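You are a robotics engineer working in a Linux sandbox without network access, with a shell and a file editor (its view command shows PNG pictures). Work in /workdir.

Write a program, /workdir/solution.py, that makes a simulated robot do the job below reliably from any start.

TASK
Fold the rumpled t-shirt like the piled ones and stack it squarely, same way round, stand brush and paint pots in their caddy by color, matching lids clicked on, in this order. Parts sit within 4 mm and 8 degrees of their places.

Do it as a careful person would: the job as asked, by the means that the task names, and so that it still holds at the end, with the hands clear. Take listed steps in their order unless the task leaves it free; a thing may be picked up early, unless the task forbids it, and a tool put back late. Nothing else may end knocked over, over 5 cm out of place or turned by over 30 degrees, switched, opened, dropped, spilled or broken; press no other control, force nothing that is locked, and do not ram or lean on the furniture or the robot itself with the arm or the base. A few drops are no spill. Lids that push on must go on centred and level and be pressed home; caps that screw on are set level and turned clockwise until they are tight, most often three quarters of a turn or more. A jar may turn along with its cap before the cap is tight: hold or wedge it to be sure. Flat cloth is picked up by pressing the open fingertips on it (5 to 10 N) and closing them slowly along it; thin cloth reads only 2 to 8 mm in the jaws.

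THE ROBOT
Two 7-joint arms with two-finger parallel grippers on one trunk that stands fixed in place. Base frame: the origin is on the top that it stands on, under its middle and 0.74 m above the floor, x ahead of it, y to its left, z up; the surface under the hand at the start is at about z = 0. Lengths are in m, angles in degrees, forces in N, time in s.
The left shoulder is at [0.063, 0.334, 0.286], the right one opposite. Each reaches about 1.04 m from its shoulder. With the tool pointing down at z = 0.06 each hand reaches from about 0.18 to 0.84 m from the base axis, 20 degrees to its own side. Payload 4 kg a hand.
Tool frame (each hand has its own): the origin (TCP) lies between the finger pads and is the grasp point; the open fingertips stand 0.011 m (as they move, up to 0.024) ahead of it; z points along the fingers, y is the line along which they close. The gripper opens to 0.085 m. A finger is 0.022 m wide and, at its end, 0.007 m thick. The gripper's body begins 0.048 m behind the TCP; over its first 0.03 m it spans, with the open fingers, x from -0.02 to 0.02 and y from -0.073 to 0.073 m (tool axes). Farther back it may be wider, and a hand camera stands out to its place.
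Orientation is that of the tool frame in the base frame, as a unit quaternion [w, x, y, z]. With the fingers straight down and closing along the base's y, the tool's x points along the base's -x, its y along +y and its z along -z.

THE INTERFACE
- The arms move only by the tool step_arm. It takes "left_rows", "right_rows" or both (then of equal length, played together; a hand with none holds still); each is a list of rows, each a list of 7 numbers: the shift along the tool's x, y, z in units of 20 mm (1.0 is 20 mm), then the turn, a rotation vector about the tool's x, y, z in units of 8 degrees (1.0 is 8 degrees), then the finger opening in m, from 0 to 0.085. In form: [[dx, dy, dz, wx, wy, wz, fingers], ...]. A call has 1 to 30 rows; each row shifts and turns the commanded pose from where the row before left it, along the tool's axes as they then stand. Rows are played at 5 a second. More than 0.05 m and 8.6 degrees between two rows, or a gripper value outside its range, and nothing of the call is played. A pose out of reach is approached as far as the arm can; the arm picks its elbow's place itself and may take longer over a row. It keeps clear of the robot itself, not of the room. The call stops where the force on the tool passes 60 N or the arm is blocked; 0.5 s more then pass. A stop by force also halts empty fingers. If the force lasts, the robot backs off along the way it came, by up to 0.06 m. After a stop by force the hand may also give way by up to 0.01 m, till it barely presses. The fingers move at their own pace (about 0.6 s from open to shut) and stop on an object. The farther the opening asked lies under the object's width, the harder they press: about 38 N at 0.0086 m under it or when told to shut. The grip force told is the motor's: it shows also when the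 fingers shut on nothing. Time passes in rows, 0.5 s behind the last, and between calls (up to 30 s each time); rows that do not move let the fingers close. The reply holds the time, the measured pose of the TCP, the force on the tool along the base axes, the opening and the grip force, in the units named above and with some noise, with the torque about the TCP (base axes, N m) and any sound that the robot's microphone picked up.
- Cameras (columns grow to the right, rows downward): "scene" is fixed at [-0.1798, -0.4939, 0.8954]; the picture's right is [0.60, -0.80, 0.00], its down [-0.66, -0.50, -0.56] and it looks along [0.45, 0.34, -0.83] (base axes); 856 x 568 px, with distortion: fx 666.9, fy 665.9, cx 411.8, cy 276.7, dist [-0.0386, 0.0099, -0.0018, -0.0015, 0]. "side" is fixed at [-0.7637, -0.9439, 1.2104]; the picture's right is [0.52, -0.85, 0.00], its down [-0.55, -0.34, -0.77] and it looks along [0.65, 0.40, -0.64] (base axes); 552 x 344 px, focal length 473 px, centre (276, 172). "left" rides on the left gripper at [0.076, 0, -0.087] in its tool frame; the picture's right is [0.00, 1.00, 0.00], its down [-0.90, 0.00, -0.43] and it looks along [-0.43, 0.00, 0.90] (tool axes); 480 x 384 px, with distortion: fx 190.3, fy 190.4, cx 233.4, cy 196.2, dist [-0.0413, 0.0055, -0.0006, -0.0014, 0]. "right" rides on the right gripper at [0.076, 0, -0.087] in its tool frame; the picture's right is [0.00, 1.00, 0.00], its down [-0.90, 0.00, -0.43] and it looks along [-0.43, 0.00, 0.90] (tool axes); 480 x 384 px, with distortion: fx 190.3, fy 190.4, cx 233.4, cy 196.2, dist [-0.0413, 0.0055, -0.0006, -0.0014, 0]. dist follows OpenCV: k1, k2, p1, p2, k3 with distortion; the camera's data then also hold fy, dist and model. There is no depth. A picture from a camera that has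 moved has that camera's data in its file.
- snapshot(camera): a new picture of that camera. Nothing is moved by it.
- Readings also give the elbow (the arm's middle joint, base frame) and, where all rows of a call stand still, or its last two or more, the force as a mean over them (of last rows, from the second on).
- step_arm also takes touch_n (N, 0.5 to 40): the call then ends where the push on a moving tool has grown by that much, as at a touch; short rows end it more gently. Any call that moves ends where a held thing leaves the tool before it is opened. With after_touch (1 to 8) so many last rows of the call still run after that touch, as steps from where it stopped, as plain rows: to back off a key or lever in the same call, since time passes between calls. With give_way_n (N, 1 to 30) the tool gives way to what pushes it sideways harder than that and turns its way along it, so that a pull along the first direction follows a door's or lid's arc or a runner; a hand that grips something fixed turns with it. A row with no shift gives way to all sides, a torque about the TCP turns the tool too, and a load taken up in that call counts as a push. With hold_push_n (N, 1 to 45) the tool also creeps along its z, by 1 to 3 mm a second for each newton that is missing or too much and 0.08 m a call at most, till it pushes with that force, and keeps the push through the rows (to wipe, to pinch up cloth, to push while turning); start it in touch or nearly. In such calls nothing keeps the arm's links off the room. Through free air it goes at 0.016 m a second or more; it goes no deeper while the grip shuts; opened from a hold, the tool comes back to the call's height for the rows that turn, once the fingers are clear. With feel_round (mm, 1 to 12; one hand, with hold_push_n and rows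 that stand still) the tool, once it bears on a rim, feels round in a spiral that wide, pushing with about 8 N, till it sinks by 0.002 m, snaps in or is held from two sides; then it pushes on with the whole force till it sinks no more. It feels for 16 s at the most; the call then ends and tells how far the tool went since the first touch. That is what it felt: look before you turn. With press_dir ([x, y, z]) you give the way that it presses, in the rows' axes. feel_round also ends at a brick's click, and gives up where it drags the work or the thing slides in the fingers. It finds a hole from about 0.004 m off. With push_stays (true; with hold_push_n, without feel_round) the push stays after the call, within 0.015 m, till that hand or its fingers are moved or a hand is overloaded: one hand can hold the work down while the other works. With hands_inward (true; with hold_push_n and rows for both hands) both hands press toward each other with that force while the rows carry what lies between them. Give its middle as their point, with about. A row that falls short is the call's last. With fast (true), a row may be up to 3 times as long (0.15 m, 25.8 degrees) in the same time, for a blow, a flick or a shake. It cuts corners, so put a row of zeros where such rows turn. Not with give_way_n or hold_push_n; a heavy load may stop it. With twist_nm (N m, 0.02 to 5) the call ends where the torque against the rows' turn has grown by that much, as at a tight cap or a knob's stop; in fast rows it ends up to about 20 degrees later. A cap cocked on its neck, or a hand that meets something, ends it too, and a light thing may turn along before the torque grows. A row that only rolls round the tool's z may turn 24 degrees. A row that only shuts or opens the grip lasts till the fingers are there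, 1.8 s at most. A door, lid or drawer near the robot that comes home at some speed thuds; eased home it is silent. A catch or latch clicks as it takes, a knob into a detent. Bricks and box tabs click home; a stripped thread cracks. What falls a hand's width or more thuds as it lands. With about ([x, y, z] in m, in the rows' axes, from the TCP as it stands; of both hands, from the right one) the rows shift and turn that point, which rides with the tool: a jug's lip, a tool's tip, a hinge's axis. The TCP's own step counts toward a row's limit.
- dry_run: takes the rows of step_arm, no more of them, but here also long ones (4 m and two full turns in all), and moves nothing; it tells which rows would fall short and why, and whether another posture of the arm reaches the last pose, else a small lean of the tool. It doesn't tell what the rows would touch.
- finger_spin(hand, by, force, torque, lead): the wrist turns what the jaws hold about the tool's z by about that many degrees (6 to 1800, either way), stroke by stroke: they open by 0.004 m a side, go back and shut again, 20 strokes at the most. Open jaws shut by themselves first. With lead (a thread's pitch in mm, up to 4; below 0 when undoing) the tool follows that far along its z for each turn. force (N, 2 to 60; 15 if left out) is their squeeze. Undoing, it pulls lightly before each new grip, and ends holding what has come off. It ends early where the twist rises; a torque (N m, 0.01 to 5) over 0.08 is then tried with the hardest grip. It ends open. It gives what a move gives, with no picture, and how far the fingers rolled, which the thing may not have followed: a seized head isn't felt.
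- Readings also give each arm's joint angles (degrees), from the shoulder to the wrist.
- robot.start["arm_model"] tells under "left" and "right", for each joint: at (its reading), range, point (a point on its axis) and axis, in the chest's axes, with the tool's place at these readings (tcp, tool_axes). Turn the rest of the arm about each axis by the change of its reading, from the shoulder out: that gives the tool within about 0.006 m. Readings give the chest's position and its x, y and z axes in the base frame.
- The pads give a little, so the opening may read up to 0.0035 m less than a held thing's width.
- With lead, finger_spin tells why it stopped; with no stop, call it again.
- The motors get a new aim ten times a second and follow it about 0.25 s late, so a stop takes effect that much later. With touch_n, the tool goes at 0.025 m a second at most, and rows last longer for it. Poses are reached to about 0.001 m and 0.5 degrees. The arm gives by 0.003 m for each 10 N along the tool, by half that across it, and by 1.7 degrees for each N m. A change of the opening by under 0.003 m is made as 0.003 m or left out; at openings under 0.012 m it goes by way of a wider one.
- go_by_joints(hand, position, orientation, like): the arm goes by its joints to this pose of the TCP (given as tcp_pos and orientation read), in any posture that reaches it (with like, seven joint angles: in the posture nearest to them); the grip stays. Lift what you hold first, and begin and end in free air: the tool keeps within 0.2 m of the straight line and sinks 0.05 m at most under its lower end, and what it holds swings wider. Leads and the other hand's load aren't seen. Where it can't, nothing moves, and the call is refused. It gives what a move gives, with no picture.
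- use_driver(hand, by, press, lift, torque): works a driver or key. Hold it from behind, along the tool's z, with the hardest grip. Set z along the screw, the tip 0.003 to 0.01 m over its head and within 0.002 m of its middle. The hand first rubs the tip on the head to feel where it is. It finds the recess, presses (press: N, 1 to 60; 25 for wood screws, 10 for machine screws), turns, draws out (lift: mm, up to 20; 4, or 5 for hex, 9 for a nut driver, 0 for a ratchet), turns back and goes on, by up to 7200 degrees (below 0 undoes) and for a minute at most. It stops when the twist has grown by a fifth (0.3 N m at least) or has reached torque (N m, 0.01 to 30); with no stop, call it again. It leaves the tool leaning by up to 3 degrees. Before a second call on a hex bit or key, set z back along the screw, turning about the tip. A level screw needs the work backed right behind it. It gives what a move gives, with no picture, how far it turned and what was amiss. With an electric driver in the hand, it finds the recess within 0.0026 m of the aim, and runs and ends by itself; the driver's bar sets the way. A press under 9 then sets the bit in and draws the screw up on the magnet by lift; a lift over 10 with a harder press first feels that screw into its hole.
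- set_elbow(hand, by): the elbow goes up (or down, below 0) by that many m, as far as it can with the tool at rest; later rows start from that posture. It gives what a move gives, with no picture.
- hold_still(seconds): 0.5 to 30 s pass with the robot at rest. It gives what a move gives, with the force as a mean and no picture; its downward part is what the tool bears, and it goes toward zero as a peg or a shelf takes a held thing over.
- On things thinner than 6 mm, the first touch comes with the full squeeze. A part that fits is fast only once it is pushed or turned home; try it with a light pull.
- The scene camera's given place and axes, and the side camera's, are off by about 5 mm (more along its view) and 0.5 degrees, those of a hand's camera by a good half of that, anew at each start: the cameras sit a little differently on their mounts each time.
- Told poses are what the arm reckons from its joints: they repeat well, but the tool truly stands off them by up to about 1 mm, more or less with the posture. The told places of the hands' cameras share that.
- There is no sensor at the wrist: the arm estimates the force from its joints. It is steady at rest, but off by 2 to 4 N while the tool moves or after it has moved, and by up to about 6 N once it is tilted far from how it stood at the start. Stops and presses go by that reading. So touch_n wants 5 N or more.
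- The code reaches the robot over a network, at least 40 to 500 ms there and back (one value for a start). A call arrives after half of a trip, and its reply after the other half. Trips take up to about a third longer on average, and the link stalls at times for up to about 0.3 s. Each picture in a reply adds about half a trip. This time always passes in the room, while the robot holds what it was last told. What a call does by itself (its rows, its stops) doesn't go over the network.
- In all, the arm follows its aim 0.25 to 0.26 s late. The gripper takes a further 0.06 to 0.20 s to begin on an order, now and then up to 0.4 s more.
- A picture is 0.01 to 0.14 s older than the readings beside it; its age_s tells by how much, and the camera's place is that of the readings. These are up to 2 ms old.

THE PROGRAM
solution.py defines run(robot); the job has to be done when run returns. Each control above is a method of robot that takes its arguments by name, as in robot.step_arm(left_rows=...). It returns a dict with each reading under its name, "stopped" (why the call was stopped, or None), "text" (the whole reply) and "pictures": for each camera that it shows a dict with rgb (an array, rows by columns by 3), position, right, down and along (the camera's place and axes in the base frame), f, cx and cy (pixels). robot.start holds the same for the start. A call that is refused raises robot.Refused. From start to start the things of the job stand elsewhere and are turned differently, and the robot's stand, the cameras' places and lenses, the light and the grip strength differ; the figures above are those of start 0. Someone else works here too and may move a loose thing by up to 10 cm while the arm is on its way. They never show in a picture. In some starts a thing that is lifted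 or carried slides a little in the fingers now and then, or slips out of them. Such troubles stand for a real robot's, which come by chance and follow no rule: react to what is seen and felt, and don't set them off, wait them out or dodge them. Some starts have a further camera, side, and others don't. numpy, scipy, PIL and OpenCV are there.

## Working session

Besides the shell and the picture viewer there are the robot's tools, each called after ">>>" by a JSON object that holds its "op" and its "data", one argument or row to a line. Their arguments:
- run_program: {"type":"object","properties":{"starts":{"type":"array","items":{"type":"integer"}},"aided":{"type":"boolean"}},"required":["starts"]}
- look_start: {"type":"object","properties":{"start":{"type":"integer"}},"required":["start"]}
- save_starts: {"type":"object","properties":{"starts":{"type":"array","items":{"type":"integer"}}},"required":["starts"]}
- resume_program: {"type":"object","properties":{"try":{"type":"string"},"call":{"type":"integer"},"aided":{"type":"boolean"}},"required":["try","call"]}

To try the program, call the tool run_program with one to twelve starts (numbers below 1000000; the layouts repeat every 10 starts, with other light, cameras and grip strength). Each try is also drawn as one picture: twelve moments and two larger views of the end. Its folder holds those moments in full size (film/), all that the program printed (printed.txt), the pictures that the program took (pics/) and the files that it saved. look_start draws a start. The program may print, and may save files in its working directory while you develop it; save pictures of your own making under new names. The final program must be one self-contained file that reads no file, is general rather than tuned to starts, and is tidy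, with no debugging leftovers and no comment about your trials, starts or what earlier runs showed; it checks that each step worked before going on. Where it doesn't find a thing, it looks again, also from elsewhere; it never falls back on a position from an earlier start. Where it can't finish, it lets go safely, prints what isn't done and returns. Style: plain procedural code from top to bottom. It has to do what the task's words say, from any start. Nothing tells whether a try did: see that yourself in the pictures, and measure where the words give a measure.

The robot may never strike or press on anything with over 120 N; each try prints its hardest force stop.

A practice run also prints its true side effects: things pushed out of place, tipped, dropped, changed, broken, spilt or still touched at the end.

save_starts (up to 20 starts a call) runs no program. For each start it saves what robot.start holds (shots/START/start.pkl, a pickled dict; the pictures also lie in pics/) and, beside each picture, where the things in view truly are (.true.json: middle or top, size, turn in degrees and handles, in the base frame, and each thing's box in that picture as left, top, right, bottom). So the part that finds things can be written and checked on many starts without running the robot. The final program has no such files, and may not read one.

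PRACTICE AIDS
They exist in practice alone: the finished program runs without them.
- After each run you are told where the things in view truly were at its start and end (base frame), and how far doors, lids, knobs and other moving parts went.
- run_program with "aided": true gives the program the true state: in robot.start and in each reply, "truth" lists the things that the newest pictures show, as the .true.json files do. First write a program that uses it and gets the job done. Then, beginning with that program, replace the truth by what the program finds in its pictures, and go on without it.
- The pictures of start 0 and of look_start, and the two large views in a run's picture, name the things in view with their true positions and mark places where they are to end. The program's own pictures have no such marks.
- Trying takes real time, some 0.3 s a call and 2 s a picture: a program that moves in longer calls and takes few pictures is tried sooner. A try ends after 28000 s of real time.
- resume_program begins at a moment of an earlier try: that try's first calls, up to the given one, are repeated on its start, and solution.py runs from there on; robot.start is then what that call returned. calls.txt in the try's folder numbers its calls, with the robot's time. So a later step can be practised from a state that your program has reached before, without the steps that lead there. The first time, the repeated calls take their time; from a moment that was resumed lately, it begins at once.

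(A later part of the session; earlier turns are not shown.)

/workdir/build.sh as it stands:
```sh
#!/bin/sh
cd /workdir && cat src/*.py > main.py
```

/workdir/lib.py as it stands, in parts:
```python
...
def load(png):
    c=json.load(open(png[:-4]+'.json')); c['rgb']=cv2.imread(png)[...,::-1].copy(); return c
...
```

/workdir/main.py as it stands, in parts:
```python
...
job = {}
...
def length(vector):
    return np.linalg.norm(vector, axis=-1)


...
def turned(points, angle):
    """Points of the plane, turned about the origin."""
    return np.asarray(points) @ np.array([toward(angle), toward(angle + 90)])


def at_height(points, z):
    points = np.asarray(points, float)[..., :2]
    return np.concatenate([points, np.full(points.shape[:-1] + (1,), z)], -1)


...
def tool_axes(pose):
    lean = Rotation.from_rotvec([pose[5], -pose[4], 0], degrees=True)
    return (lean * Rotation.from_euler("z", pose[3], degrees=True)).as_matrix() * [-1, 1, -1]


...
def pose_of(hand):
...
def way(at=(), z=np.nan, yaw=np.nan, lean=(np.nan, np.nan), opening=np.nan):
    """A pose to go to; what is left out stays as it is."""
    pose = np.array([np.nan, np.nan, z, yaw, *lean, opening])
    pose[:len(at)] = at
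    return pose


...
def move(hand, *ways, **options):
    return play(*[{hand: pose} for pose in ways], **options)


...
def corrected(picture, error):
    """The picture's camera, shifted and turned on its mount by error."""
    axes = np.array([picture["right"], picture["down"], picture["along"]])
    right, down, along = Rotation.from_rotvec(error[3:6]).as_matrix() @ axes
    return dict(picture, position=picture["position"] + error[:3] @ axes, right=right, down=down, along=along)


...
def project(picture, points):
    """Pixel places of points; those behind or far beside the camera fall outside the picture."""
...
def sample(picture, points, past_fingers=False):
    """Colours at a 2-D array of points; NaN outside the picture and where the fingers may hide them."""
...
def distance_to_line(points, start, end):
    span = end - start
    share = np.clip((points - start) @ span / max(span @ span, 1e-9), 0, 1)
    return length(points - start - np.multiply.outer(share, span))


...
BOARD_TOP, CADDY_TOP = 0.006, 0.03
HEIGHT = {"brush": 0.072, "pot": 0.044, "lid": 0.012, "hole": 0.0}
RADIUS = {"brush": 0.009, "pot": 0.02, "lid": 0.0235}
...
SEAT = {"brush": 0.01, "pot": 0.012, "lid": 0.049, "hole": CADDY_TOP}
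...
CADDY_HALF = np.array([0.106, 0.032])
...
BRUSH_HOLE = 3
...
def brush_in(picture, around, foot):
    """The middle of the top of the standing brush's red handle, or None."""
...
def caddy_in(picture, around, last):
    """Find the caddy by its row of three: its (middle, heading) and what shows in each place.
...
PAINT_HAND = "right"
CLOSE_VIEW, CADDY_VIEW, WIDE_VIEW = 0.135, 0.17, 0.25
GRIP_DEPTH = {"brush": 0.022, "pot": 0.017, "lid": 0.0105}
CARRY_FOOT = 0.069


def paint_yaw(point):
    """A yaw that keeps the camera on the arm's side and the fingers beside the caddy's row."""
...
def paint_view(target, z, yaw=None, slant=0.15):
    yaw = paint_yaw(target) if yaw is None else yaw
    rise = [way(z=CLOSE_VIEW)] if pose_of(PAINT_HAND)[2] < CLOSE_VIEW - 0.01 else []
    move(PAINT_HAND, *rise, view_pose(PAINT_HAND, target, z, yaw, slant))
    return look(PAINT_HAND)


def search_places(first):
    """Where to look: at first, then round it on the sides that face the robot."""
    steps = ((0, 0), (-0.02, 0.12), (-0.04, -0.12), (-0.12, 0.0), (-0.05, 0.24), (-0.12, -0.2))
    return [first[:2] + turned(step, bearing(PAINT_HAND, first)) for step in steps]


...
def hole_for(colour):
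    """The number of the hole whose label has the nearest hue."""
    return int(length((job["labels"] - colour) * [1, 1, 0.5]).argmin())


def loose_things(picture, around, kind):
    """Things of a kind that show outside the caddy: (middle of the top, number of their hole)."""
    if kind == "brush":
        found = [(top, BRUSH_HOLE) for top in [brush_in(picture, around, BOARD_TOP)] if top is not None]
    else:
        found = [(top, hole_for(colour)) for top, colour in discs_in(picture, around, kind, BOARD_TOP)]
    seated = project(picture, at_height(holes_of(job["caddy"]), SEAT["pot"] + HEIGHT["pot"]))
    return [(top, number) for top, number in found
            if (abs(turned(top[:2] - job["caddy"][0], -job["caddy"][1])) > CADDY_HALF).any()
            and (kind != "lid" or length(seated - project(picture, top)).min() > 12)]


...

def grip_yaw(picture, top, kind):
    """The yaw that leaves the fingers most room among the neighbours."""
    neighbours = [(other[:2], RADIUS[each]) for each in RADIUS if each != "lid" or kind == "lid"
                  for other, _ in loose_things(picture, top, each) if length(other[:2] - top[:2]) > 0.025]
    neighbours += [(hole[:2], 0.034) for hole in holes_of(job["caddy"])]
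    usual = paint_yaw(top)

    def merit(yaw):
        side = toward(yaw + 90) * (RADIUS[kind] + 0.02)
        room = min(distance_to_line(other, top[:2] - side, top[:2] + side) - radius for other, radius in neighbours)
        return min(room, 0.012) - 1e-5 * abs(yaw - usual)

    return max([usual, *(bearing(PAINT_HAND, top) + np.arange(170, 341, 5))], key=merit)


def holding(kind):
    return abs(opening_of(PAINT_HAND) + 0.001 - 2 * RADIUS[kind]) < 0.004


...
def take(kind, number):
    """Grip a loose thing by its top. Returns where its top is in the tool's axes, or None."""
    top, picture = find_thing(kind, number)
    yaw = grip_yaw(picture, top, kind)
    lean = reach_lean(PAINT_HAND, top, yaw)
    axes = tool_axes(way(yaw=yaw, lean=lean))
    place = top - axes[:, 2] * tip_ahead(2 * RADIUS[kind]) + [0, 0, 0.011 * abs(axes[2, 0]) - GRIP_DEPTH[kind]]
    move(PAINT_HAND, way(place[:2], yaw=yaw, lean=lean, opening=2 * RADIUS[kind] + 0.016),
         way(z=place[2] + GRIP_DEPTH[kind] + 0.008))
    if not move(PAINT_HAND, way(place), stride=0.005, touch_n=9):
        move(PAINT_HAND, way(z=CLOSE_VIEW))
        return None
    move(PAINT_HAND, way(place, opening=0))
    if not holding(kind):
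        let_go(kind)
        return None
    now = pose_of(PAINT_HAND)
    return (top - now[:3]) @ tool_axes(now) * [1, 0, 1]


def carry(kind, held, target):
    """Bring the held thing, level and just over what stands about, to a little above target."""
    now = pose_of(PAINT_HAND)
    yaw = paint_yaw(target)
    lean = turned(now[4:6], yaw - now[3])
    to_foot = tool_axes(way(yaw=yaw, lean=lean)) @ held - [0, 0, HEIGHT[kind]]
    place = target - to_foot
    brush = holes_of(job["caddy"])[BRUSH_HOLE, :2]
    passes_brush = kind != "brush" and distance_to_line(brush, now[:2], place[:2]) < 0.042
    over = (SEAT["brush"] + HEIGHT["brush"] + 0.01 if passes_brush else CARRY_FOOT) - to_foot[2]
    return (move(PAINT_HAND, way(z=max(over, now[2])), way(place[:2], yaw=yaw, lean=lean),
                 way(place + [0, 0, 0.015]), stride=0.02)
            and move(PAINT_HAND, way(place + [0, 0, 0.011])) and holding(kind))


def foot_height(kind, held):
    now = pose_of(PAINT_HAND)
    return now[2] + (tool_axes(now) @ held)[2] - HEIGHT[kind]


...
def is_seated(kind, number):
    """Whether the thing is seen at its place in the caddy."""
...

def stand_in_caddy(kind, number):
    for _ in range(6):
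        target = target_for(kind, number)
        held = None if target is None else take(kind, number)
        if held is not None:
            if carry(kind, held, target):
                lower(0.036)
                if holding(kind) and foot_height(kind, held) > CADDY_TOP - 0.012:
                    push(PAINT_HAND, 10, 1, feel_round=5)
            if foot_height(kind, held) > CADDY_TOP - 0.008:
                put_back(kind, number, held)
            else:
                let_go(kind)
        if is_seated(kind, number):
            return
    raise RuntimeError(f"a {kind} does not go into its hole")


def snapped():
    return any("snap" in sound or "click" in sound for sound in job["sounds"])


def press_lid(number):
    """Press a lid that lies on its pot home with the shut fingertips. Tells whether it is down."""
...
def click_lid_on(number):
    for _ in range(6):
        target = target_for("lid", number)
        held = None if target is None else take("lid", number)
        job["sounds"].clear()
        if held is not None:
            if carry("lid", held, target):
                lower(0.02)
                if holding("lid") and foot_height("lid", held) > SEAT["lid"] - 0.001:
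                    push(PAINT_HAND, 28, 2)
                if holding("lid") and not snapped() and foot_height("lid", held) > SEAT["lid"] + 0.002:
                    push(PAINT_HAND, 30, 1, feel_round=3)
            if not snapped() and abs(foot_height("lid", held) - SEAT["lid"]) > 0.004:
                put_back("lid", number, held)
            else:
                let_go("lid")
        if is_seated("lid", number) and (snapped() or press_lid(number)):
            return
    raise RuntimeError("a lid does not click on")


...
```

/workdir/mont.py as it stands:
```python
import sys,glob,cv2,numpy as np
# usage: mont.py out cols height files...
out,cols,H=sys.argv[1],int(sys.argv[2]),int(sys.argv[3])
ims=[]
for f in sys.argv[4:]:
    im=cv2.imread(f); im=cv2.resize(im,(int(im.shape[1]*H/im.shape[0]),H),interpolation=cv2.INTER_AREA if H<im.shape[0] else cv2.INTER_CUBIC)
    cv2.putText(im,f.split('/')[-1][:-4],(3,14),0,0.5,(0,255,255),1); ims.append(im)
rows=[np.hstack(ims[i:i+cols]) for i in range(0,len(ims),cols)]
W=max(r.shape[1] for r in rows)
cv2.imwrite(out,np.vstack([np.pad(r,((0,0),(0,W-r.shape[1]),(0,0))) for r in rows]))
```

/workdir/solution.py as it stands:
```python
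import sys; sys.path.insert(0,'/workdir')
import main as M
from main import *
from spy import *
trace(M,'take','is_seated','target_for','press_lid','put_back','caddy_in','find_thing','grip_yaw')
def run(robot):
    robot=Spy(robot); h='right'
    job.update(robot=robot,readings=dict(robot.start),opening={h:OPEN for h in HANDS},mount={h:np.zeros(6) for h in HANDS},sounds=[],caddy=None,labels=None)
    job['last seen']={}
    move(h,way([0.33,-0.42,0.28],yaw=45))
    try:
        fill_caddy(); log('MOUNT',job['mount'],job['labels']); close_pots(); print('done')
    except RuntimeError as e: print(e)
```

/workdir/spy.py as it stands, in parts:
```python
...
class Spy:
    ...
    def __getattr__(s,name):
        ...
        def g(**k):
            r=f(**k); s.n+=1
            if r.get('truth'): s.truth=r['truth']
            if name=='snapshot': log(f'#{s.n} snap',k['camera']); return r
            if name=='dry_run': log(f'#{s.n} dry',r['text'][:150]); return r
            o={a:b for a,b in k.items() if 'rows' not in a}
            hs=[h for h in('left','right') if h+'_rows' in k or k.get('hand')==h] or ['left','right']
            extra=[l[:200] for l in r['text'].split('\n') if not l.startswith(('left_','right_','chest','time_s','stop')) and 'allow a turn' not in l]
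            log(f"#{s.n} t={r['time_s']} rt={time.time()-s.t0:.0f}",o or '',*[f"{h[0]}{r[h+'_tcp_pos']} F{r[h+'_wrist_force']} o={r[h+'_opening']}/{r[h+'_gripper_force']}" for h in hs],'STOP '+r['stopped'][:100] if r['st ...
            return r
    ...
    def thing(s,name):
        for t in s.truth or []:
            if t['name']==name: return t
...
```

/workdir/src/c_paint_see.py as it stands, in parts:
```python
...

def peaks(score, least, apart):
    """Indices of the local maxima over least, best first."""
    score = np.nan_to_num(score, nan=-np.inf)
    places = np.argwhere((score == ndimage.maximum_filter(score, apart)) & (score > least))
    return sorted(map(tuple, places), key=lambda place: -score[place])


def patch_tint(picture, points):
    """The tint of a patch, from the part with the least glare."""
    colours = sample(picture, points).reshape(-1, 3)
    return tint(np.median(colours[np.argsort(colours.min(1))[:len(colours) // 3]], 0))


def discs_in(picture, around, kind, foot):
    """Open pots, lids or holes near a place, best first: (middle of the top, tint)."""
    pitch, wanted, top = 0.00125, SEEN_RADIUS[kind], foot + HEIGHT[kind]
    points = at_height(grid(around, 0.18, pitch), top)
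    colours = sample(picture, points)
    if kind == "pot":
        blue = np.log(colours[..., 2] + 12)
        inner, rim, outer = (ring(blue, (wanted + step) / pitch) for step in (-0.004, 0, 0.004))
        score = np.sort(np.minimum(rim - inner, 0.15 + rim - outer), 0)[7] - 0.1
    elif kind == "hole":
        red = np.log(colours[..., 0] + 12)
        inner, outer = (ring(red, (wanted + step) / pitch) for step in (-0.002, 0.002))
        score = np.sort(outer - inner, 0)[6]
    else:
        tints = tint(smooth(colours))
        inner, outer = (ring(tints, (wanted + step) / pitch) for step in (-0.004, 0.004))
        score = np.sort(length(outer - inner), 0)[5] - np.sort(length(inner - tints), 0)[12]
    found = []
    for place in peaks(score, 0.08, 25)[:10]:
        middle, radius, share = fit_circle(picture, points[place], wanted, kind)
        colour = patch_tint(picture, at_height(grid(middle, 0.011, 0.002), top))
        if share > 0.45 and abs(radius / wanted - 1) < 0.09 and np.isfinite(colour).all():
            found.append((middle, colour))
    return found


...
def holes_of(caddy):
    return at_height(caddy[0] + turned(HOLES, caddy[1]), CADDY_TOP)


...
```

>>> {"op": "run_program", "data": {
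  "starts": [1,2,4,5,6,8],
  "aided": true
}}

```text
start 1: the program ran to its end; ended at 88 s after 63 calls; force stops 0; side effects: none; picture: runs/017_start1/film.png
truly, at the start (base frame, m): purple t-shirt middle [0.104, -0.134, 0.032], its own corners (two of the hem, then the upper outer ends) [[0.059, -0.216, 0.004], [0.127, -0.165, 0.001], [0.207, -0.132, 0.003], [0.017, -0.099, 0.009]], the middle of its top edge [0.129, -0.047, 0.01], 22% lying open; orange paint pot middle [0.329, -0.47, 0.028], turned -45.0 degrees; black paint pot middle [0.38, -0.521, 0.028], turned -45.0 degrees; green paint pot middle [0.278, -0.419, 0.028], turned -45.0 degrees; stencil brush middle [0.237, -0.562, 0.042], turned -45.0 degrees; orange pot lid middle [0.334, -0.572, 0.012], turned -45.0 degrees; black pot lid middle [0.227, -0.465, 0.012], turned -45.0 degrees; green pot lid middle [0.281, -0.518, 0.012], turned -45.0 degrees; paint caddy middle [0.392, -0.407, 0.018], turned -45.0 degrees; paint board middle [0.322, -0.477, 0.003], turned -45.0 degrees; orange napkin middle [0.701, -0.183, 0.014], its own corners [[0.766, -0.192, 0.001], [0.746, -0.101, 0.004], [0.598, -0.202, 0.001], [0.738, -0.294, 0.001]], 34% lying open
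truly, at the end (base frame, m): purple t-shirt middle [0.104, -0.134, 0.032], its own corners (two of the hem, then the upper outer ends) [[0.059, -0.216, 0.004], [0.127, -0.165, 0.001], [0.207, -0.132, 0.003], [0.017, -0.099, 0.009]], the middle of its top edge [0.129, -0.047, 0.01], 22% lying open; orange paint pot middle [0.31, -0.42, 0.026], turned -44.0 degrees; black paint pot middle [0.38, -0.521, 0.028], turned -45.0 degrees; green paint pot middle [0.261, -0.431, 0.028], turned -51.0 degrees; stencil brush middle [0.457, -0.464, 0.046], turned -33.0 degrees; orange pot lid middle [0.334, -0.572, 0.012], turned -45.0 degrees; black pot lid middle [0.227, -0.465, 0.012], turned -45.0 degrees; green pot lid middle [0.281, -0.518, 0.012], turned -45.0 degrees; paint board middle [0.322, -0.477, 0.003], turned -45.0 degrees; paint caddy middle [0.393, -0.407, 0.018], turned -45.0 degrees; orange napkin middle [0.701, -0.183, 0.014], its own corners [[0.766, -0.192, 0.001], [0.746, -0.101, 0.004], [0.598, -0.202, 0.001], [0.738, -0.294, 0.001]], 34% lying open
a pot is not to be seen

start 2: the program ran to its end; ended at 94 s after 67 calls; force stops 0; side effects: none; picture: runs/017_start2/film.png
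truly, at the start (base frame, m): purple t-shirt middle [0.069, -0.169, 0.032], its own corners (two of the hem, then the upper outer ends) [[0.023, -0.251, 0.004], [0.091, -0.201, 0.001], [0.172, -0.167, 0.003], [-0.018, -0.134, 0.009]], the middle of its top edge [0.094, -0.082, 0.01], 22% lying open; orange paint pot middle [0.293, -0.506, 0.028], turned -45.0 degrees; black paint pot middle [0.344, -0.556, 0.028], turned -45.0 degrees; green paint pot middle [0.243, -0.455, 0.028], turned -45.0 degrees; stencil brush middle [0.202, -0.598, 0.042], turned -45.0 degrees; orange pot lid middle [0.299, -0.607, 0.012], turned -45.0 degrees; black pot lid middle [0.192, -0.5, 0.012], turned -45.0 degrees; green pot lid middle [0.245, -0.554, 0.012], turned -45.0 degrees; orange napkin middle [0.666, -0.219, 0.014], its own corners [[0.731, -0.228, 0.001], [0.711, -0.136, 0.004], [0.562, -0.237, 0.001], [0.702, -0.329, 0.001]], 34% lying open; paint board middle [0.286, -0.513, 0.003], turned -45.0 degrees
truly, at the end (base frame, m): purple t-shirt middle [0.069, -0.169, 0.032], its own corners (two of the hem, then the upper outer ends) [[0.023, -0.251, 0.004], [0.091, -0.201, 0.001], [0.172, -0.167, 0.003], [-0.018, -0.134, 0.009]], the middle of its top edge [0.094, -0.082, 0.01], 22% lying open; orange paint pot middle [0.307, -0.382, 0.034], turned -45.0 degrees; black paint pot middle [0.344, -0.556, 0.028], turned -45.0 degrees; green paint pot middle [0.243, -0.455, 0.028], turned -45.0 degrees; stencil brush middle [0.421, -0.497, 0.046], turned -25.0 degrees; orange pot lid middle [0.299, -0.607, 0.012], turned -45.0 degrees; black pot lid middle [0.192, -0.5, 0.012], turned -45.0 degrees; green pot lid middle [0.245, -0.554, 0.012], turned -45.0 degrees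; paint board middle [0.286, -0.513, 0.003], turned -45.0 degrees; orange napkin middle [0.666, -0.219, 0.014], its own corners [[0.731, -0.228, 0.001], [0.711, -0.136, 0.004], [0.562, -0.237, 0.001], [0.702, -0.329, 0.001]], 34% lying open; paint caddy middle [0.357, -0.441, 0.018], turned -45.0 degrees
a pot is not to be seen

start 4: the program ran to its end; ended at 80 s after 61 calls; force stops 0; side effects: none; picture: runs/017_start4/film.png
truly, at the start (base frame, m): purple t-shirt middle [0.14, -0.169, 0.032], its own corners (two of the hem, then the upper outer ends) [[0.094, -0.251, 0.004], [0.162, -0.201, 0.001], [0.242, -0.167, 0.003], [0.052, -0.134, 0.009]], the middle of its top edge [0.165, -0.082, 0.01], 22% lying open; orange paint pot middle [0.364, -0.506, 0.028], turned -45.0 degrees; black paint pot middle [0.415, -0.556, 0.028], turned -45.0 degrees; green paint pot middle [0.313, -0.455, 0.028], turned -45.0 degrees; stencil brush middle [0.272, -0.598, 0.042], turned -45.0 degrees; orange pot lid middle [0.37, -0.607, 0.012], turned -45.0 degrees; black pot lid middle [0.262, -0.5, 0.012], turned -45.0 degrees; green pot lid middle [0.316, -0.554, 0.012], turned -45.0 degrees; paint caddy middle [0.428, -0.442, 0.018], turned -45.0 degrees; paint board middle [0.357, -0.513, 0.003], turned -45.0 degrees; orange napkin middle [0.737, -0.219, 0.014], its own corners [[0.801, -0.228, 0.001], [0.782, -0.136, 0.004], [0.633, -0.237, 0.001], [0.773, -0.329, 0.001]], 34% lying open
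truly, at the end (base frame, m): purple t-shirt middle [0.14, -0.169, 0.032], its own corners (two of the hem, then the upper outer ends) [[0.094, -0.251, 0.004], [0.162, -0.201, 0.001], [0.242, -0.167, 0.003], [0.052, -0.134, 0.009]], the middle of its top edge [0.165, -0.082, 0.01], 22% lying open; orange paint pot middle [0.379, -0.384, 0.034], turned -45.0 degrees; black paint pot middle [0.415, -0.556, 0.028], turned -45.0 degrees; green paint pot middle [0.313, -0.455, 0.028], turned -45.0 degrees; stencil brush middle [0.492, -0.499, 0.046], turned -36.0 degrees; orange pot lid middle [0.37, -0.607, 0.012], turned -45.0 degrees; black pot lid middle [0.262, -0.5, 0.012], turned -45.0 degrees; green pot lid middle [0.316, -0.554, 0.012], turned -45.0 degrees; paint board middle [0.357, -0.513, 0.003], turned -45.0 degrees; orange napkin middle [0.737, -0.219, 0.014], its own corners [[0.801, -0.228, 0.001], [0.782, -0.136, 0.004], [0.633, -0.237, 0.001], [0.773, -0.329, 0.001]], 34% lying open; paint caddy middle [0.428, -0.442, 0.018], turned -45.0 degrees
a pot is not to be seen

start 5: the program ran to its end; ended at 28 s after 17 calls; force stops 0; side effects: none; picture: runs/017_start5/film.png
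truly, at the start (base frame, m): purple t-shirt middle [0.14, -0.099, 0.032], its own corners (two of the hem, then the upper outer ends) [[0.094, -0.18, 0.004], [0.162, -0.13, 0.001], [0.242, -0.096, 0.003], [0.052, -0.063, 0.009]], the middle of its top edge [0.165, -0.012, 0.01], 22% lying open; orange paint pot middle [0.364, -0.435, 0.028], turned -45.0 degrees; black paint pot middle [0.415, -0.486, 0.028], turned -45.0 degrees; green paint pot middle [0.313, -0.384, 0.028], turned -45.0 degrees; stencil brush middle [0.272, -0.527, 0.042], turned -45.0 degrees; orange pot lid middle [0.37, -0.537, 0.012], turned -45.0 degrees; black pot lid middle [0.262, -0.429, 0.012], turned -45.0 degrees; green pot lid middle [0.316, -0.483, 0.012], turned -45.0 degrees; paint board middle [0.357, -0.442, 0.003], turned -45.0 degrees; paint caddy middle [0.428, -0.371, 0.018], turned -45.0 degrees
truly, at the end (base frame, m): purple t-shirt middle [0.14, -0.099, 0.032], its own corners (two of the hem, then the upper outer ends) [[0.094, -0.18, 0.004], [0.162, -0.13, 0.001], [0.242, -0.096, 0.003], [0.052, -0.063, 0.009]], the middle of its top edge [0.165, -0.012, 0.01], 22% lying open; orange paint pot middle [0.364, -0.435, 0.028], turned -45.0 degrees; black paint pot middle [0.415, -0.486, 0.028], turned -45.0 degrees; green paint pot middle [0.313, -0.384, 0.028], turned -45.0 degrees; stencil brush middle [0.272, -0.527, 0.042], turned -45.0 degrees; orange pot lid middle [0.37, -0.537, 0.012], turned -45.0 degrees; black pot lid middle [0.262, -0.429, 0.012], turned -45.0 degrees; green pot lid middle [0.316, -0.483, 0.012], turned -45.0 degrees; paint board middle [0.357, -0.442, 0.003], turned -45.0 degrees; paint caddy middle [0.428, -0.371, 0.018], turned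 -45.0 degrees
the caddy is not to be seen

start 6: the program ran to its end; ended at 26 s after 17 calls; force stops 0; side effects: none; picture: runs/017_start6/film.png
truly, at the start (base frame, m): purple t-shirt middle [0.175, -0.134, 0.032], its own corners (two of the hem, then the upper outer ends) [[0.129, -0.216, 0.004], [0.197, -0.165, 0.001], [0.278, -0.132, 0.003], [0.088, -0.099, 0.009]], the middle of its top edge [0.2, -0.047, 0.01], 22% lying open; orange paint pot middle [0.4, -0.47, 0.028], turned -45.0 degrees; black paint pot middle [0.45, -0.521, 0.028], turned -45.0 degrees; green paint pot middle [0.349, -0.419, 0.028], turned -45.0 degrees; stencil brush middle [0.308, -0.562, 0.042], turned -45.0 degrees; orange pot lid middle [0.405, -0.572, 0.012], turned -45.0 degrees; black pot lid middle [0.298, -0.465, 0.012], turned -45.0 degrees; green pot lid middle [0.351, -0.518, 0.012], turned -45.0 degrees; paint caddy middle [0.463, -0.407, 0.018], turned -45.0 degrees; paint board middle [0.392, -0.477, 0.003], turned -45.0 degrees
truly, at the end (base frame, m): purple t-shirt middle [0.175, -0.134, 0.032], its own corners (two of the hem, then the upper outer ends) [[0.129, -0.216, 0.004], [0.197, -0.165, 0.001], [0.278, -0.132, 0.003], [0.088, -0.099, 0.009]], the middle of its top edge [0.2, -0.047, 0.01], 22% lying open; orange paint pot middle [0.4, -0.47, 0.028], turned -45.0 degrees; black paint pot middle [0.45, -0.521, 0.028], turned -45.0 degrees; green paint pot middle [0.349, -0.419, 0.028], turned -45.0 degrees; stencil brush middle [0.308, -0.562, 0.042], turned -45.0 degrees; orange pot lid middle [0.405, -0.572, 0.012], turned -45.0 degrees; black pot lid middle [0.298, -0.465, 0.012], turned -45.0 degrees; green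 pot lid middle [0.351, -0.518, 0.012], turned -45.0 degrees; paint board middle [0.392, -0.477, 0.003], turned -45.0 degrees; paint caddy middle [0.463, -0.407, 0.018], turned -45.0 degrees
the caddy is not to be seen

start 8: the program ran to its end; ended at 25 s after 17 calls; force stops 0; side effects: none; picture: runs/017_start8/film.png
truly, at the start (base frame, m): purple t-shirt middle [0.14, -0.099, 0.032], its own corners (two of the hem, then the upper outer ends) [[0.094, -0.18, 0.004], [0.162, -0.13, 0.001], [0.242, -0.096, 0.003], [0.052, -0.063, 0.009]], the middle of its top edge [0.165, -0.012, 0.01], 22% lying open; orange paint pot middle [0.364, -0.435, 0.028], turned -45.0 degrees; black paint pot middle [0.415, -0.486, 0.028], turned -45.0 degrees; green paint pot middle [0.313, -0.384, 0.028], turned -45.0 degrees; stencil brush middle [0.272, -0.527, 0.042], turned -45.0 degrees; orange pot lid middle [0.37, -0.537, 0.012], turned -45.0 degrees; black pot lid middle [0.262, -0.429, 0.012], turned -45.0 degrees; green pot lid middle [0.316, -0.483, 0.012], turned -45.0 degrees; paint board middle [0.357, -0.442, 0.003], turned -45.0 degrees; paint caddy middle [0.428, -0.371, 0.018], turned -45.0 degrees
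truly, at the end (base frame, m): purple t-shirt middle [0.14, -0.099, 0.032], its own corners (two of the hem, then the upper outer ends) [[0.094, -0.18, 0.004], [0.162, -0.13, 0.001], [0.242, -0.096, 0.003], [0.052, -0.063, 0.009]], the middle of its top edge [0.165, -0.012, 0.01], 22% lying open; orange paint pot middle [0.364, -0.435, 0.028], turned -45.0 degrees; black paint pot middle [0.415, -0.486, 0.028], turned -45.0 degrees; green paint pot middle [0.313, -0.384, 0.028], turned -45.0 degrees; stencil brush middle [0.272, -0.527, 0.042], turned -45.0 degrees; orange pot lid middle [0.37, -0.537, 0.012], turned -45.0 degrees; black pot lid middle [0.262, -0.429, 0.012], turned -45.0 degrees; green pot lid middle [0.316, -0.483, 0.012], turned -45.0 degrees; paint board middle [0.357, -0.442, 0.003], turned -45.0 degrees; paint caddy middle [0.428, -0.371, 0.018], turned -45.0 degrees
the caddy is not to be seen
```

```bash
cd /workdir && for s in 1 5; do echo == $s; grep -E "^[A-Z]|STOP|\['" runs/017_start$s/log.txt | cut -c1-190 | sed 's/(right hand): the force on the tool changed.*//; s/((hole.*//' | head -20; done; python3 mont.py v/m.png 4 290 $(ls runs/017_start5/pics/*right.png | sed -n '2,3p') $(ls runs/017_start4/pics/*right.png | tail -7 | head -2) $(ls runs/017_start1/pics/*right.png | tail -10 | head -4)
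```

```text
== 1
CADDY_IN <pic> [ 0.3818 -0.4194] None -> (([ 0.3947 -0.4088], -45.0681), 
CADDY_IN <pic> [ 0.364  -0.4113] None -> (None, None)
CADDY_IN <pic> [ 0.3935 -0.2983] None -> (([ 0.3949 -0.4084], -45.0722), 
CADDY_IN <pic> [ 0.3642 -0.4109] None -> (([ 0.3949 -0.4091], -45.0315), 
TARGET_FOR brush 3 -> [ 0.4577 -0.4633  0.03  ]
FIND_THING brush 3 -> ([ 0.2375 -0.5629  0.078 ], <pic>)
GRIP_YAW <pic> [ 0.2375 -0.5629  0.078 ] brush -> 285.3204
TAKE brush 3 -> [ 0.0004 -0.      0.0028]
#27 t=46.4 rt=66 {'touch_n': 7} r[0.4582, -0.4638, 0.085] F[-0.7, 0.6, 0.7] o=0.0168/40.2 STOP stopped in row 12 
CADDY_IN <pic> [ 0.3618 -0.4093] ([ 0.3925 -0.4068], -45.0796) -> (([ 0.3926 -0.4073], -45.0659), 
IS_SEATED brush 3 -> True
TARGET_FOR pot 0 -> [ 0.3435 -0.3488  0.03  ]
FIND_THING pot 0 -> ([ 0.3295 -0.4709  0.05  ], <pic>)
GRIP_YAW <pic> [ 0.3295 -0.4709  0.05  ] pot -> 297.4633
TAKE pot 0 -> [ 0.     -0.      0.0063]
#43 t=64.3 rt=91  r[0.3429, -0.3535, 0.119] F[-0.3, 0.5, 0.3] o=0.0/29.3 STOP stopped in row 11 (right hand): the held thing left the tool; the commanded pose is now the measured 
PUT_BACK pot 0 [ 0.     -0.      0.0063] -> None
CADDY_IN <pic> [ 0.3619 -0.4098] ([ 0.3926 -0.4073], -45.0659) -> (([ 0.3927 -0.4071], -45.0877), 
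IS_SEATED pot 0 -> False
TARGET_FOR pot 0 -> [ 0.3435 -0.3489  0.03  ]
== 5
CADDY_IN <pic> [ 0.3818 -0.4194] None -> (([ 0.429  -0.3665], -44.7562), 
CADDY_IN <pic> [ 0.3983 -0.3692] None -> (None, None)
CADDY_IN <pic> [ 0.3935 -0.2983] None -> (([ 0.4278 -0.3661], -44.8431), 
CADDY_IN <pic> [ 0.3972 -0.3687] None -> (None, None)
CADDY_IN <pic> [ 0.3121 -0.525 ] None -> (None, None)
CADDY_IN <pic> [ 0.2658 -0.3884] None -> (None, None)
CADDY_IN <pic> [ 0.3956 -0.1746] None -> (None, None)
CADDY_IN <pic> [ 0.2141 -0.5815] None -> (None, None)
```

View /workdir/v/m.png

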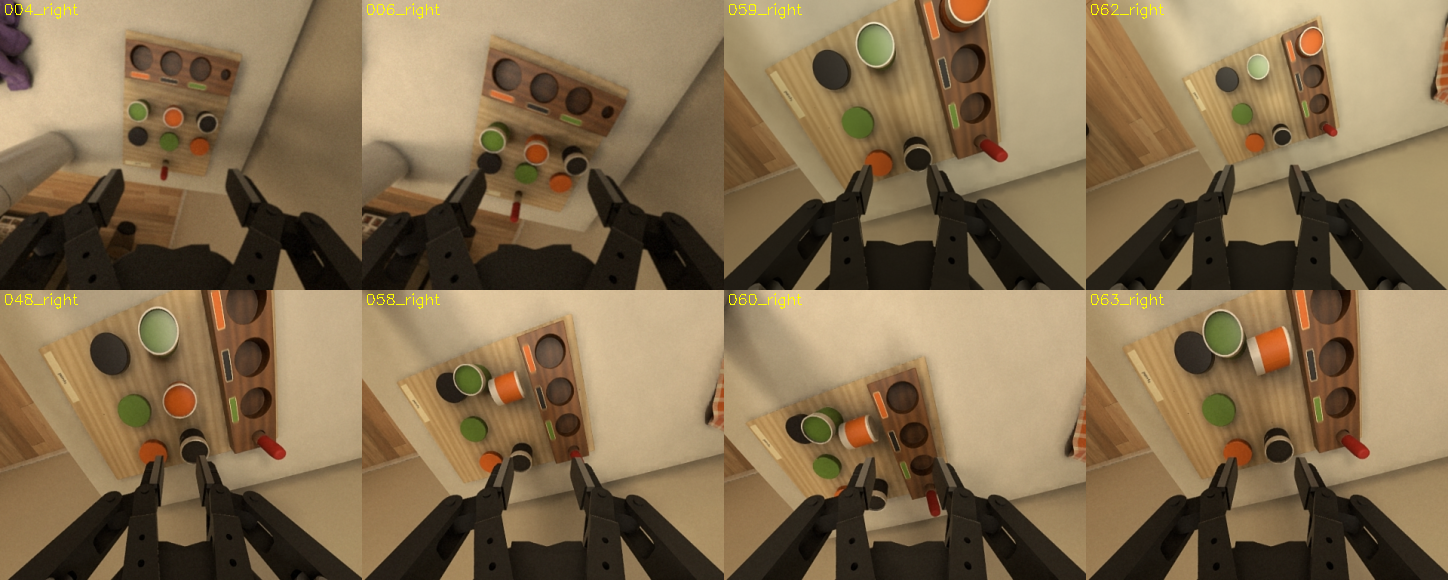

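```bash
cd /workdir && cat > t7.py <<'EOF'
import glob,json,time,numpy as np
from lib import load,rect,save
from main import *
import main as M
np.set_printoptions(precision=3, suppress=True, linewidth=200)
f0=M.fit_circle
def f(*a,**k):
    r=f0(*a,**k); print('   ',a[3],a[1][:2],r[0][:2],'%.2f %.2f'%(r[1]/a[2],r[2])); return r
M.fit_circle=f
for s in (5,6):
    p=corrected(load(sorted(glob.glob(f'runs/017_start{s}/pics/*right.png'))[2]),np.zeros(6))
    print(caddy_in(p,np.array([0.398,-0.369]),None)[0])
EOF
python3 t7.py
```

```text
    pot [ 0.346 -0.462] [ 0.333 -0.498] 3.07 0.12
    pot [ 0.351 -0.464] [ 0.352 -0.455] 0.63 0.32
    pot [ 0.365 -0.428] [ 0.365 -0.429] 0.98 1.00
    pot [ 0.316 -0.379] [ 0.315 -0.379] 0.98 1.00
    pot [ 0.403 -0.49 ] [ 0.402 -0.49 ] 1.05 0.08
    pot [ 0.378 -0.479] [ 0.385 -0.45 ] -0.55 0.35
    pot [ 0.287 -0.433] [ 0.294 -0.426] 0.57 0.05
    pot [ 0.441 -0.509] [ 0.464 -0.457] -2.23 0.07
    pot [ 0.271 -0.426] [ 0.288 -0.393] -0.64 0.37
    pot [ 0.322 -0.45 ] [ 0.322 -0.45 ] 1.00 0.13
    lid [ 0.293 -0.41 ] [ 0.289 -0.409] 0.79 0.43
    lid [ 0.381 -0.457] [ 0.385 -0.458] 0.84 0.28
    lid [ 0.327 -0.414] [ 0.331 -0.413] 0.90 0.28
    hole [ 0.416 -0.5  ] [ 0.416 -0.497] 0.92 0.60
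    hole [ 0.443 -0.536] [ 0.435 -0.549] 1.55 0.07
    hole [ 0.423 -0.524] [ 0.429 -0.484] -0.67 0.28
    hole [ 0.332 -0.476] [ 0.325 -0.467] 1.00 0.18
    hole [ 0.253 -0.442] [ 0.313 -0.341] -4.46 0.30
    hole [ 0.276 -0.418] [ 0.273 -0.421] 1.14 0.35
    hole [ 0.458 -0.388] [ 0.458 -0.388] 1.00 1.00
    hole [ 0.418 -0.348] [ 0.418 -0.348] 1.00 1.00
    hole [ 0.527 -0.201] [ 0.527 -0.201] 1.00 0.00
    hole [ 0.231 -0.499] [ 0.231 -0.499] 1.00 0.00
None
    pot [ 0.413 -0.523] [ 0.409 -0.533] 1.31 0.00
    pot [ 0.353 -0.416] [ 0.353 -0.416] 0.95 1.00
    pot [ 0.401 -0.464] [ 0.401 -0.465] 0.95 1.00
    pot [ 0.448 -0.514] [ 0.449 -0.514] 0.95 0.75
    pot [ 0.458 -0.189] [ 0.458 -0.189] 1.00 0.00
    pot [ 0.309 -0.457] [ 0.317 -0.442] 0.62 0.23
    lid [ 0.413 -0.499] [ 0.412 -0.501] 0.97 0.13
    lid [ 0.327 -0.449] [ 0.326 -0.446] 0.78 0.48
    hole [ 0.274 -0.192] [ 0.274 -0.192] 1.00 0.00
    hole [ 0.256 -0.205] [ 0.236 -0.193] 2.22 0.08
    hole [ 0.291 -0.473] [ 0.261 -0.525] 3.77 0.00
    hole [ 0.312 -0.454] [ 0.311 -0.456] 1.10 0.35
    hole [ 0.407 -0.545] [ 0.406 -0.547] 0.92 0.00
    hole [ 0.361 -0.503] [ 0.361 -0.502] 1.01 0.38
    hole [ 0.226 -0.223] [ 0.226 -0.224] 1.08 0.02
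    hole [ 0.447 -0.535] [ 0.448 -0.531] 0.90 0.77
    hole [ 0.491 -0.426] [ 0.491 -0.427] 0.97 1.00
    hole [ 0.574 -0.238] [ 0.574 -0.238] 1.00 0.00
None
```

```bash
cd /workdir && python3 - <<'EOF'
s=open('src/c_paint_see.py').read()
s=s.replace('''        score = np.sort(np.minimum(rim - inner, 0.15 + rim - outer), 0)[7] - 0.1''','''        score = mostly(np.minimum(rim - inner, 0.3 + rim - outer)) - 0.15''')
s=s.replace("score = np.sort(outer - inner, 0)[6]","score = mostly(outer - inner)")
s=s.replace("score = np.sort(length(outer - inner), 0)[5] - np.sort(length(inner - tints), 0)[12]","score = mostly(length(outer - inner)) - np.median(length(inner - tints), 0)")
s=s.replace('''def peaks(''','''def mostly(values):
    """The level that three quarters of the values round a ring reach."""
    return np.sort(np.nan_to_num(values, nan=-9), 0)[len(values) // 4]


def peaks(''').replace("peaks(score, 0.08, 25)[:10]","peaks(score, 0.05, 25)[:14]")
open('src/c_paint_see.py','w').write(s)
EOF
./build.sh
cat > t8.py <<'EOF'
import glob,json,time,numpy as np,collections
from lib import load
from main import *
st=collections.defaultdict(lambda:[0,0]); miss=[]
sets=[(s,f) for s in (0,1,2,3,4,5,6,7,8,9,12,17) for f in sorted(glob.glob(f'runs/014_start{s}/pics/*right.png'))[1:]]
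sets+=[(s,f) for s in (1,2,4,5,6,8) for f in sorted(glob.glob(f'runs/017_start{s}/pics/*right.png'))[1:9]]
for s,f in sets:
    T={t['name']:np.array(t['centre']) for t in json.load(open(f'runs/014_start{s}/truth.json'))}
    b=T['paint board'][:2]; p=corrected(load(f),np.zeros(6))
    hs=holes_of((b+0.0707,-45))
    for kind,ps in (('pot',[at_height(T[c+' paint pot'],0.05) for c in('orange','black','green')]),('lid',[at_height(T[c+' pot lid'],0.018) for c in('orange','black','green')]),('hole',hs[:3])):
        D=discs_in(p,b+0.02,kind,0.03 if kind=='hole' else 0.006)
        for j,q in enumerate(ps):
            uv=project(p,q); d=q-p['position']; a=np.degrees(np.arctan2(length(d[:2]),-d[2]))
            rp=0.024*190/length(d)
            if not(rp<uv[1]<228-rp and 30<uv[0]<450): continue
            ok=any(length(m[:2]-q[:2])<0.012 for m,_ in D); k=(kind,int(a//12)*12); st[k][0]+=ok; st[k][1]+=1
            if not ok and a<24: miss.append((f[5:],kind,j,round(a)))
        st[kind,'false'][0]+=sum(min(length(m[:2]-q[:2]) for q in ps)>0.012 for m,_ in D)
for k in sorted(st,key=str): print(k,st[k],end='; ')
print(miss)
EOF
python3 t8.py
```

```text
('hole', 'false') [np.int64(232), 0]; ('hole', 0) [83, 83]; ('hole', 12) [128, 130]; ('hole', 24) [116, 119]; ('lid', 'false') [np.int64(311), 0]; ('lid', 0) [29, 29]; ('lid', 12) [131, 133]; ('lid', 24) [91, 91]; ('lid', 36) [38, 38]; ('pot', 'false') [np.int64(6), 0]; ('pot', 0) [80, 84]; ('pot', 12) [79, 92]; ('pot', 24) [116, 116]; ('pot', 36) [2, 2]; [('014_start1/pics/002_right.png', 'pot', 2, 11), ('014_start2/pics/002_right.png', 'hole', 0, 14), ('014_start2/pics/005_right.png', 'pot', 2, 20), ('014_start3/pics/002_right.png', 'pot', 2, 3), ('014_start3/pics/004_right.png', 'pot', 2, 20), ('014_start3/pics/007_right.png',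 'pot', 0, 15), ('014_start4/pics/002_right.png', 'pot', 2, 4), ('014_start5/pics/002_right.png', 'pot', 2, 15), ('014_start5/pics/004_right.png', 'pot', 2, 20), ('014_start6/pics/004_right.png', 'pot', 2, 21), ('014_start7/pics/005_right.png', 'pot', 2, 20), ('014_start7/pics/012_right.png', 'hole', 0, 22), ('014_start8/pics/002_right.png', 'pot', 2, 15), ('014_start9/pics/005_right.png', 'pot', 2, 20), ('014_start12/pics/005_right.png', 'pot', 2, 20), ('014_start12/pics/007_right.png', 'pot', 0, 15), ('014_start17/pics/005_right.png', 'pot', 2, 20), ('017_start4/pics/018_right.png', 'pot', 2, 5), ('017_start5/pics/021_right.png', 'lid', 0, 19), ('017_start6/pics/013_right.png', 'pot', 2, 15), ('017_start8/pics/021_right.png', 'lid', 0, 19)]
```

```bash
cd /workdir && python3 - <<'EOF'
s=open('src/c_paint_see.py').read()
s=s.replace('''        score = mostly(np.minimum(rim - inner, 0.3 + rim - outer)) - 0.15''','''        # Glare pales the paint inside the rim, and the bare table outside it is as white as the rim.
        outer = np.minimum(outer, np.nanpercentile(blue, 85) - 0.55)
        score = mostly(np.minimum(rim - inner + 0.15, rim - outer) + 0.2 * (rim - inner)) - 0.1''')
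s=s.replace('''    colours = sample(picture, points)
    if kind == "pot":''','''    colours = sample(picture, points)
    if np.isnan(colours).all():
        return []
    if kind == "pot":''')
open('src/c_paint_see.py','w').write(s)
EOF
./build.sh; python3 t8.py
```

```text
('hole', 'false') [np.int64(232), 0]; ('hole', 0) [83, 83]; ('hole', 12) [128, 130]; ('hole', 24) [116, 119]; ('lid', 'false') [np.int64(311), 0]; ('lid', 0) [29, 29]; ('lid', 12) [131, 133]; ('lid', 24) [91, 91]; ('lid', 36) [38, 38]; ('pot', 'false') [np.int64(29), 0]; ('pot', 0) [84, 84]; ('pot', 12) [92, 92]; ('pot', 24) [116, 116]; ('pot', 36) [2, 2]; [('014_start2/pics/002_right.png', 'hole', 0, 14), ('014_start7/pics/012_right.png', 'hole', 0, 22), ('017_start5/pics/021_right.png', 'lid', 0, 19), ('017_start8/pics/021_right.png', 'lid', 0, 19)]
```

```bash
cd /workdir && python3 - <<'EOF'
s=open('src/d_paint_do.py').read()
i=s.index("def carry("); j=s.index("def foot_height")
s=s[:i]+'''def carry(kind, number, held, target):
    """Bring the held thing, level and just over what stands on its way, to a little above target."""
    now = pose_of(PAINT_HAND)
    yaw = paint_yaw(target)
    lean = turned(now[4:6], yaw - now[3])
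    to_foot = tool_axes(way(yaw=yaw, lean=lean)) @ held - [0, 0, HEIGHT[kind]]
    place = target - to_foot
    tops = [top[2] for thing, top in job["last seen"].items() if thing != (kind, number)
            and distance_to_line(top[:2], now[:2], place[:2]) < RADIUS[thing[0]] + RADIUS[kind] + 0.013]
    over = max(CADDY_TOP, target[2], *tops) + 0.012 - to_foot[2]
    return (move(PAINT_HAND, way(z=max(over, now[2])), way(place[:2], yaw=yaw, lean=lean), stride=0.025)
            and move(PAINT_HAND, way(place + [0, 0, 0.008]), stride=0.02) and holding(kind))


'''+s[j:]
s=s.replace("CARRY_FOOT = 0.069\n","").replace("carry(kind, held,","carry(kind, number, held,").replace('carry("lid", held,','carry("lid", number, held,')
s=s.replace('''    neighbours = [(other[:2], RADIUS[each]) for each in RADIUS if each != "lid" or kind == "lid"
                  for other, _ in loose_things(picture, top, each) if length(other[:2] - top[:2]) > 0.025]
''','''    neighbours = [(other[:2], RADIUS[each]) for (each, _), other in job["last seen"].items()
                  if (each != "lid" or kind == "lid") and length(other[:2] - top[:2]) > 0.025]
''').replace("def grip_yaw(picture, top, kind)","def grip_yaw(top, kind)").replace("grip_yaw(picture, top, kind)","grip_yaw(top, kind)")
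i=s.index("def loose_things("); j=s.index("def grip_yaw")
s=s[:i]+'''def note_loose_things(picture, around):
    """Remember where the things that are not yet in the caddy show. Returns them as (kind, hole number)."""
    found = [(("brush", BRUSH_HOLE), top) for top in [brush_in(picture, around, BOARD_TOP)] if top is not None]
    taken = list(project(picture, at_height(holes_of(job["caddy"]), SEAT["pot"] + HEIGHT["pot"])))
    for kind in ("pot", "lid"):
        for top, colour in discs_in(picture, around, kind, BOARD_TOP):
            if length(np.array(taken) - project(picture, top)).min() > 12:
                found.append(((kind, hole_for(colour)), top))
                taken.append(project(picture, top))
    found = {thing: top for thing, top in reversed(found) if thing not in job["seated"]
             and (abs(turned(top[:2] - job["caddy"][0], -job["caddy"][1])) > CADDY_HALF).any()}
    job["last seen"].update(found)
    return found


def find_thing(kind, number):
    """Look for a loose thing till it shows from close above. Returns the middle of its top."""
    tries = [(job["last seen"][kind, number], CLOSE_VIEW)] if (kind, number) in job["last seen"] else []
    beside_caddy = job["caddy"][0] + turned((0, -0.11), job["caddy"][1])
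    for around, z in tries + [(place, WIDE_VIEW) for place in search_places(beside_caddy)]:
        for _ in range(4):
            top = note_loose_things(paint_view(around, z), around).get((kind, number))
            if top is None:
                break
            if z < WIDE_VIEW and length(top[:2] - around[:2]) < (0.004 if kind == "brush" else 0.015):
                return top
            around, z = top, CLOSE_VIEW
    raise RuntimeError(f"a {kind} is not to be seen")


'''+s[j:]
s=s.replace("top, picture = find_thing(kind, number)","top = find_thing(kind, number)")
s=s.replace('''        if is_seated(kind, number):
            return
''','''        if is_seated(kind, number):
            return note_seated(kind, number)
''').replace('''(snapped() or press_lid(number)):
            return
''','''(snapped() or press_lid(number)):
            return note_seated("lid", number)
''')
s=s.replace('''def stand_in_caddy(''','''def note_seated(kind, number):
    job["seated"].append((kind, number))
    job["last seen"][kind, number] = at_height(holes_of(job["caddy"])[number], SEAT[kind] + HEIGHT[kind])


def stand_in_caddy(''')
open('src/d_paint_do.py','w').write(s)
s=open('solution.py').read()
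s=s.replace("labels=None)","labels=None,seated=[])")
open('solution.py','w').write(s)
EOF
./build.sh; python3 -m pyflakes main.py 2>/dev/null; python3 -c "import main"; sed -i "s/'STOP '+r\['stopped'\]\[:100\]/'STOP '+r['stopped'].replace('the force on the tool changed by as much as was asked','touch').split(';')[0][:100]/" spy.py
```

```text
(no output)
```

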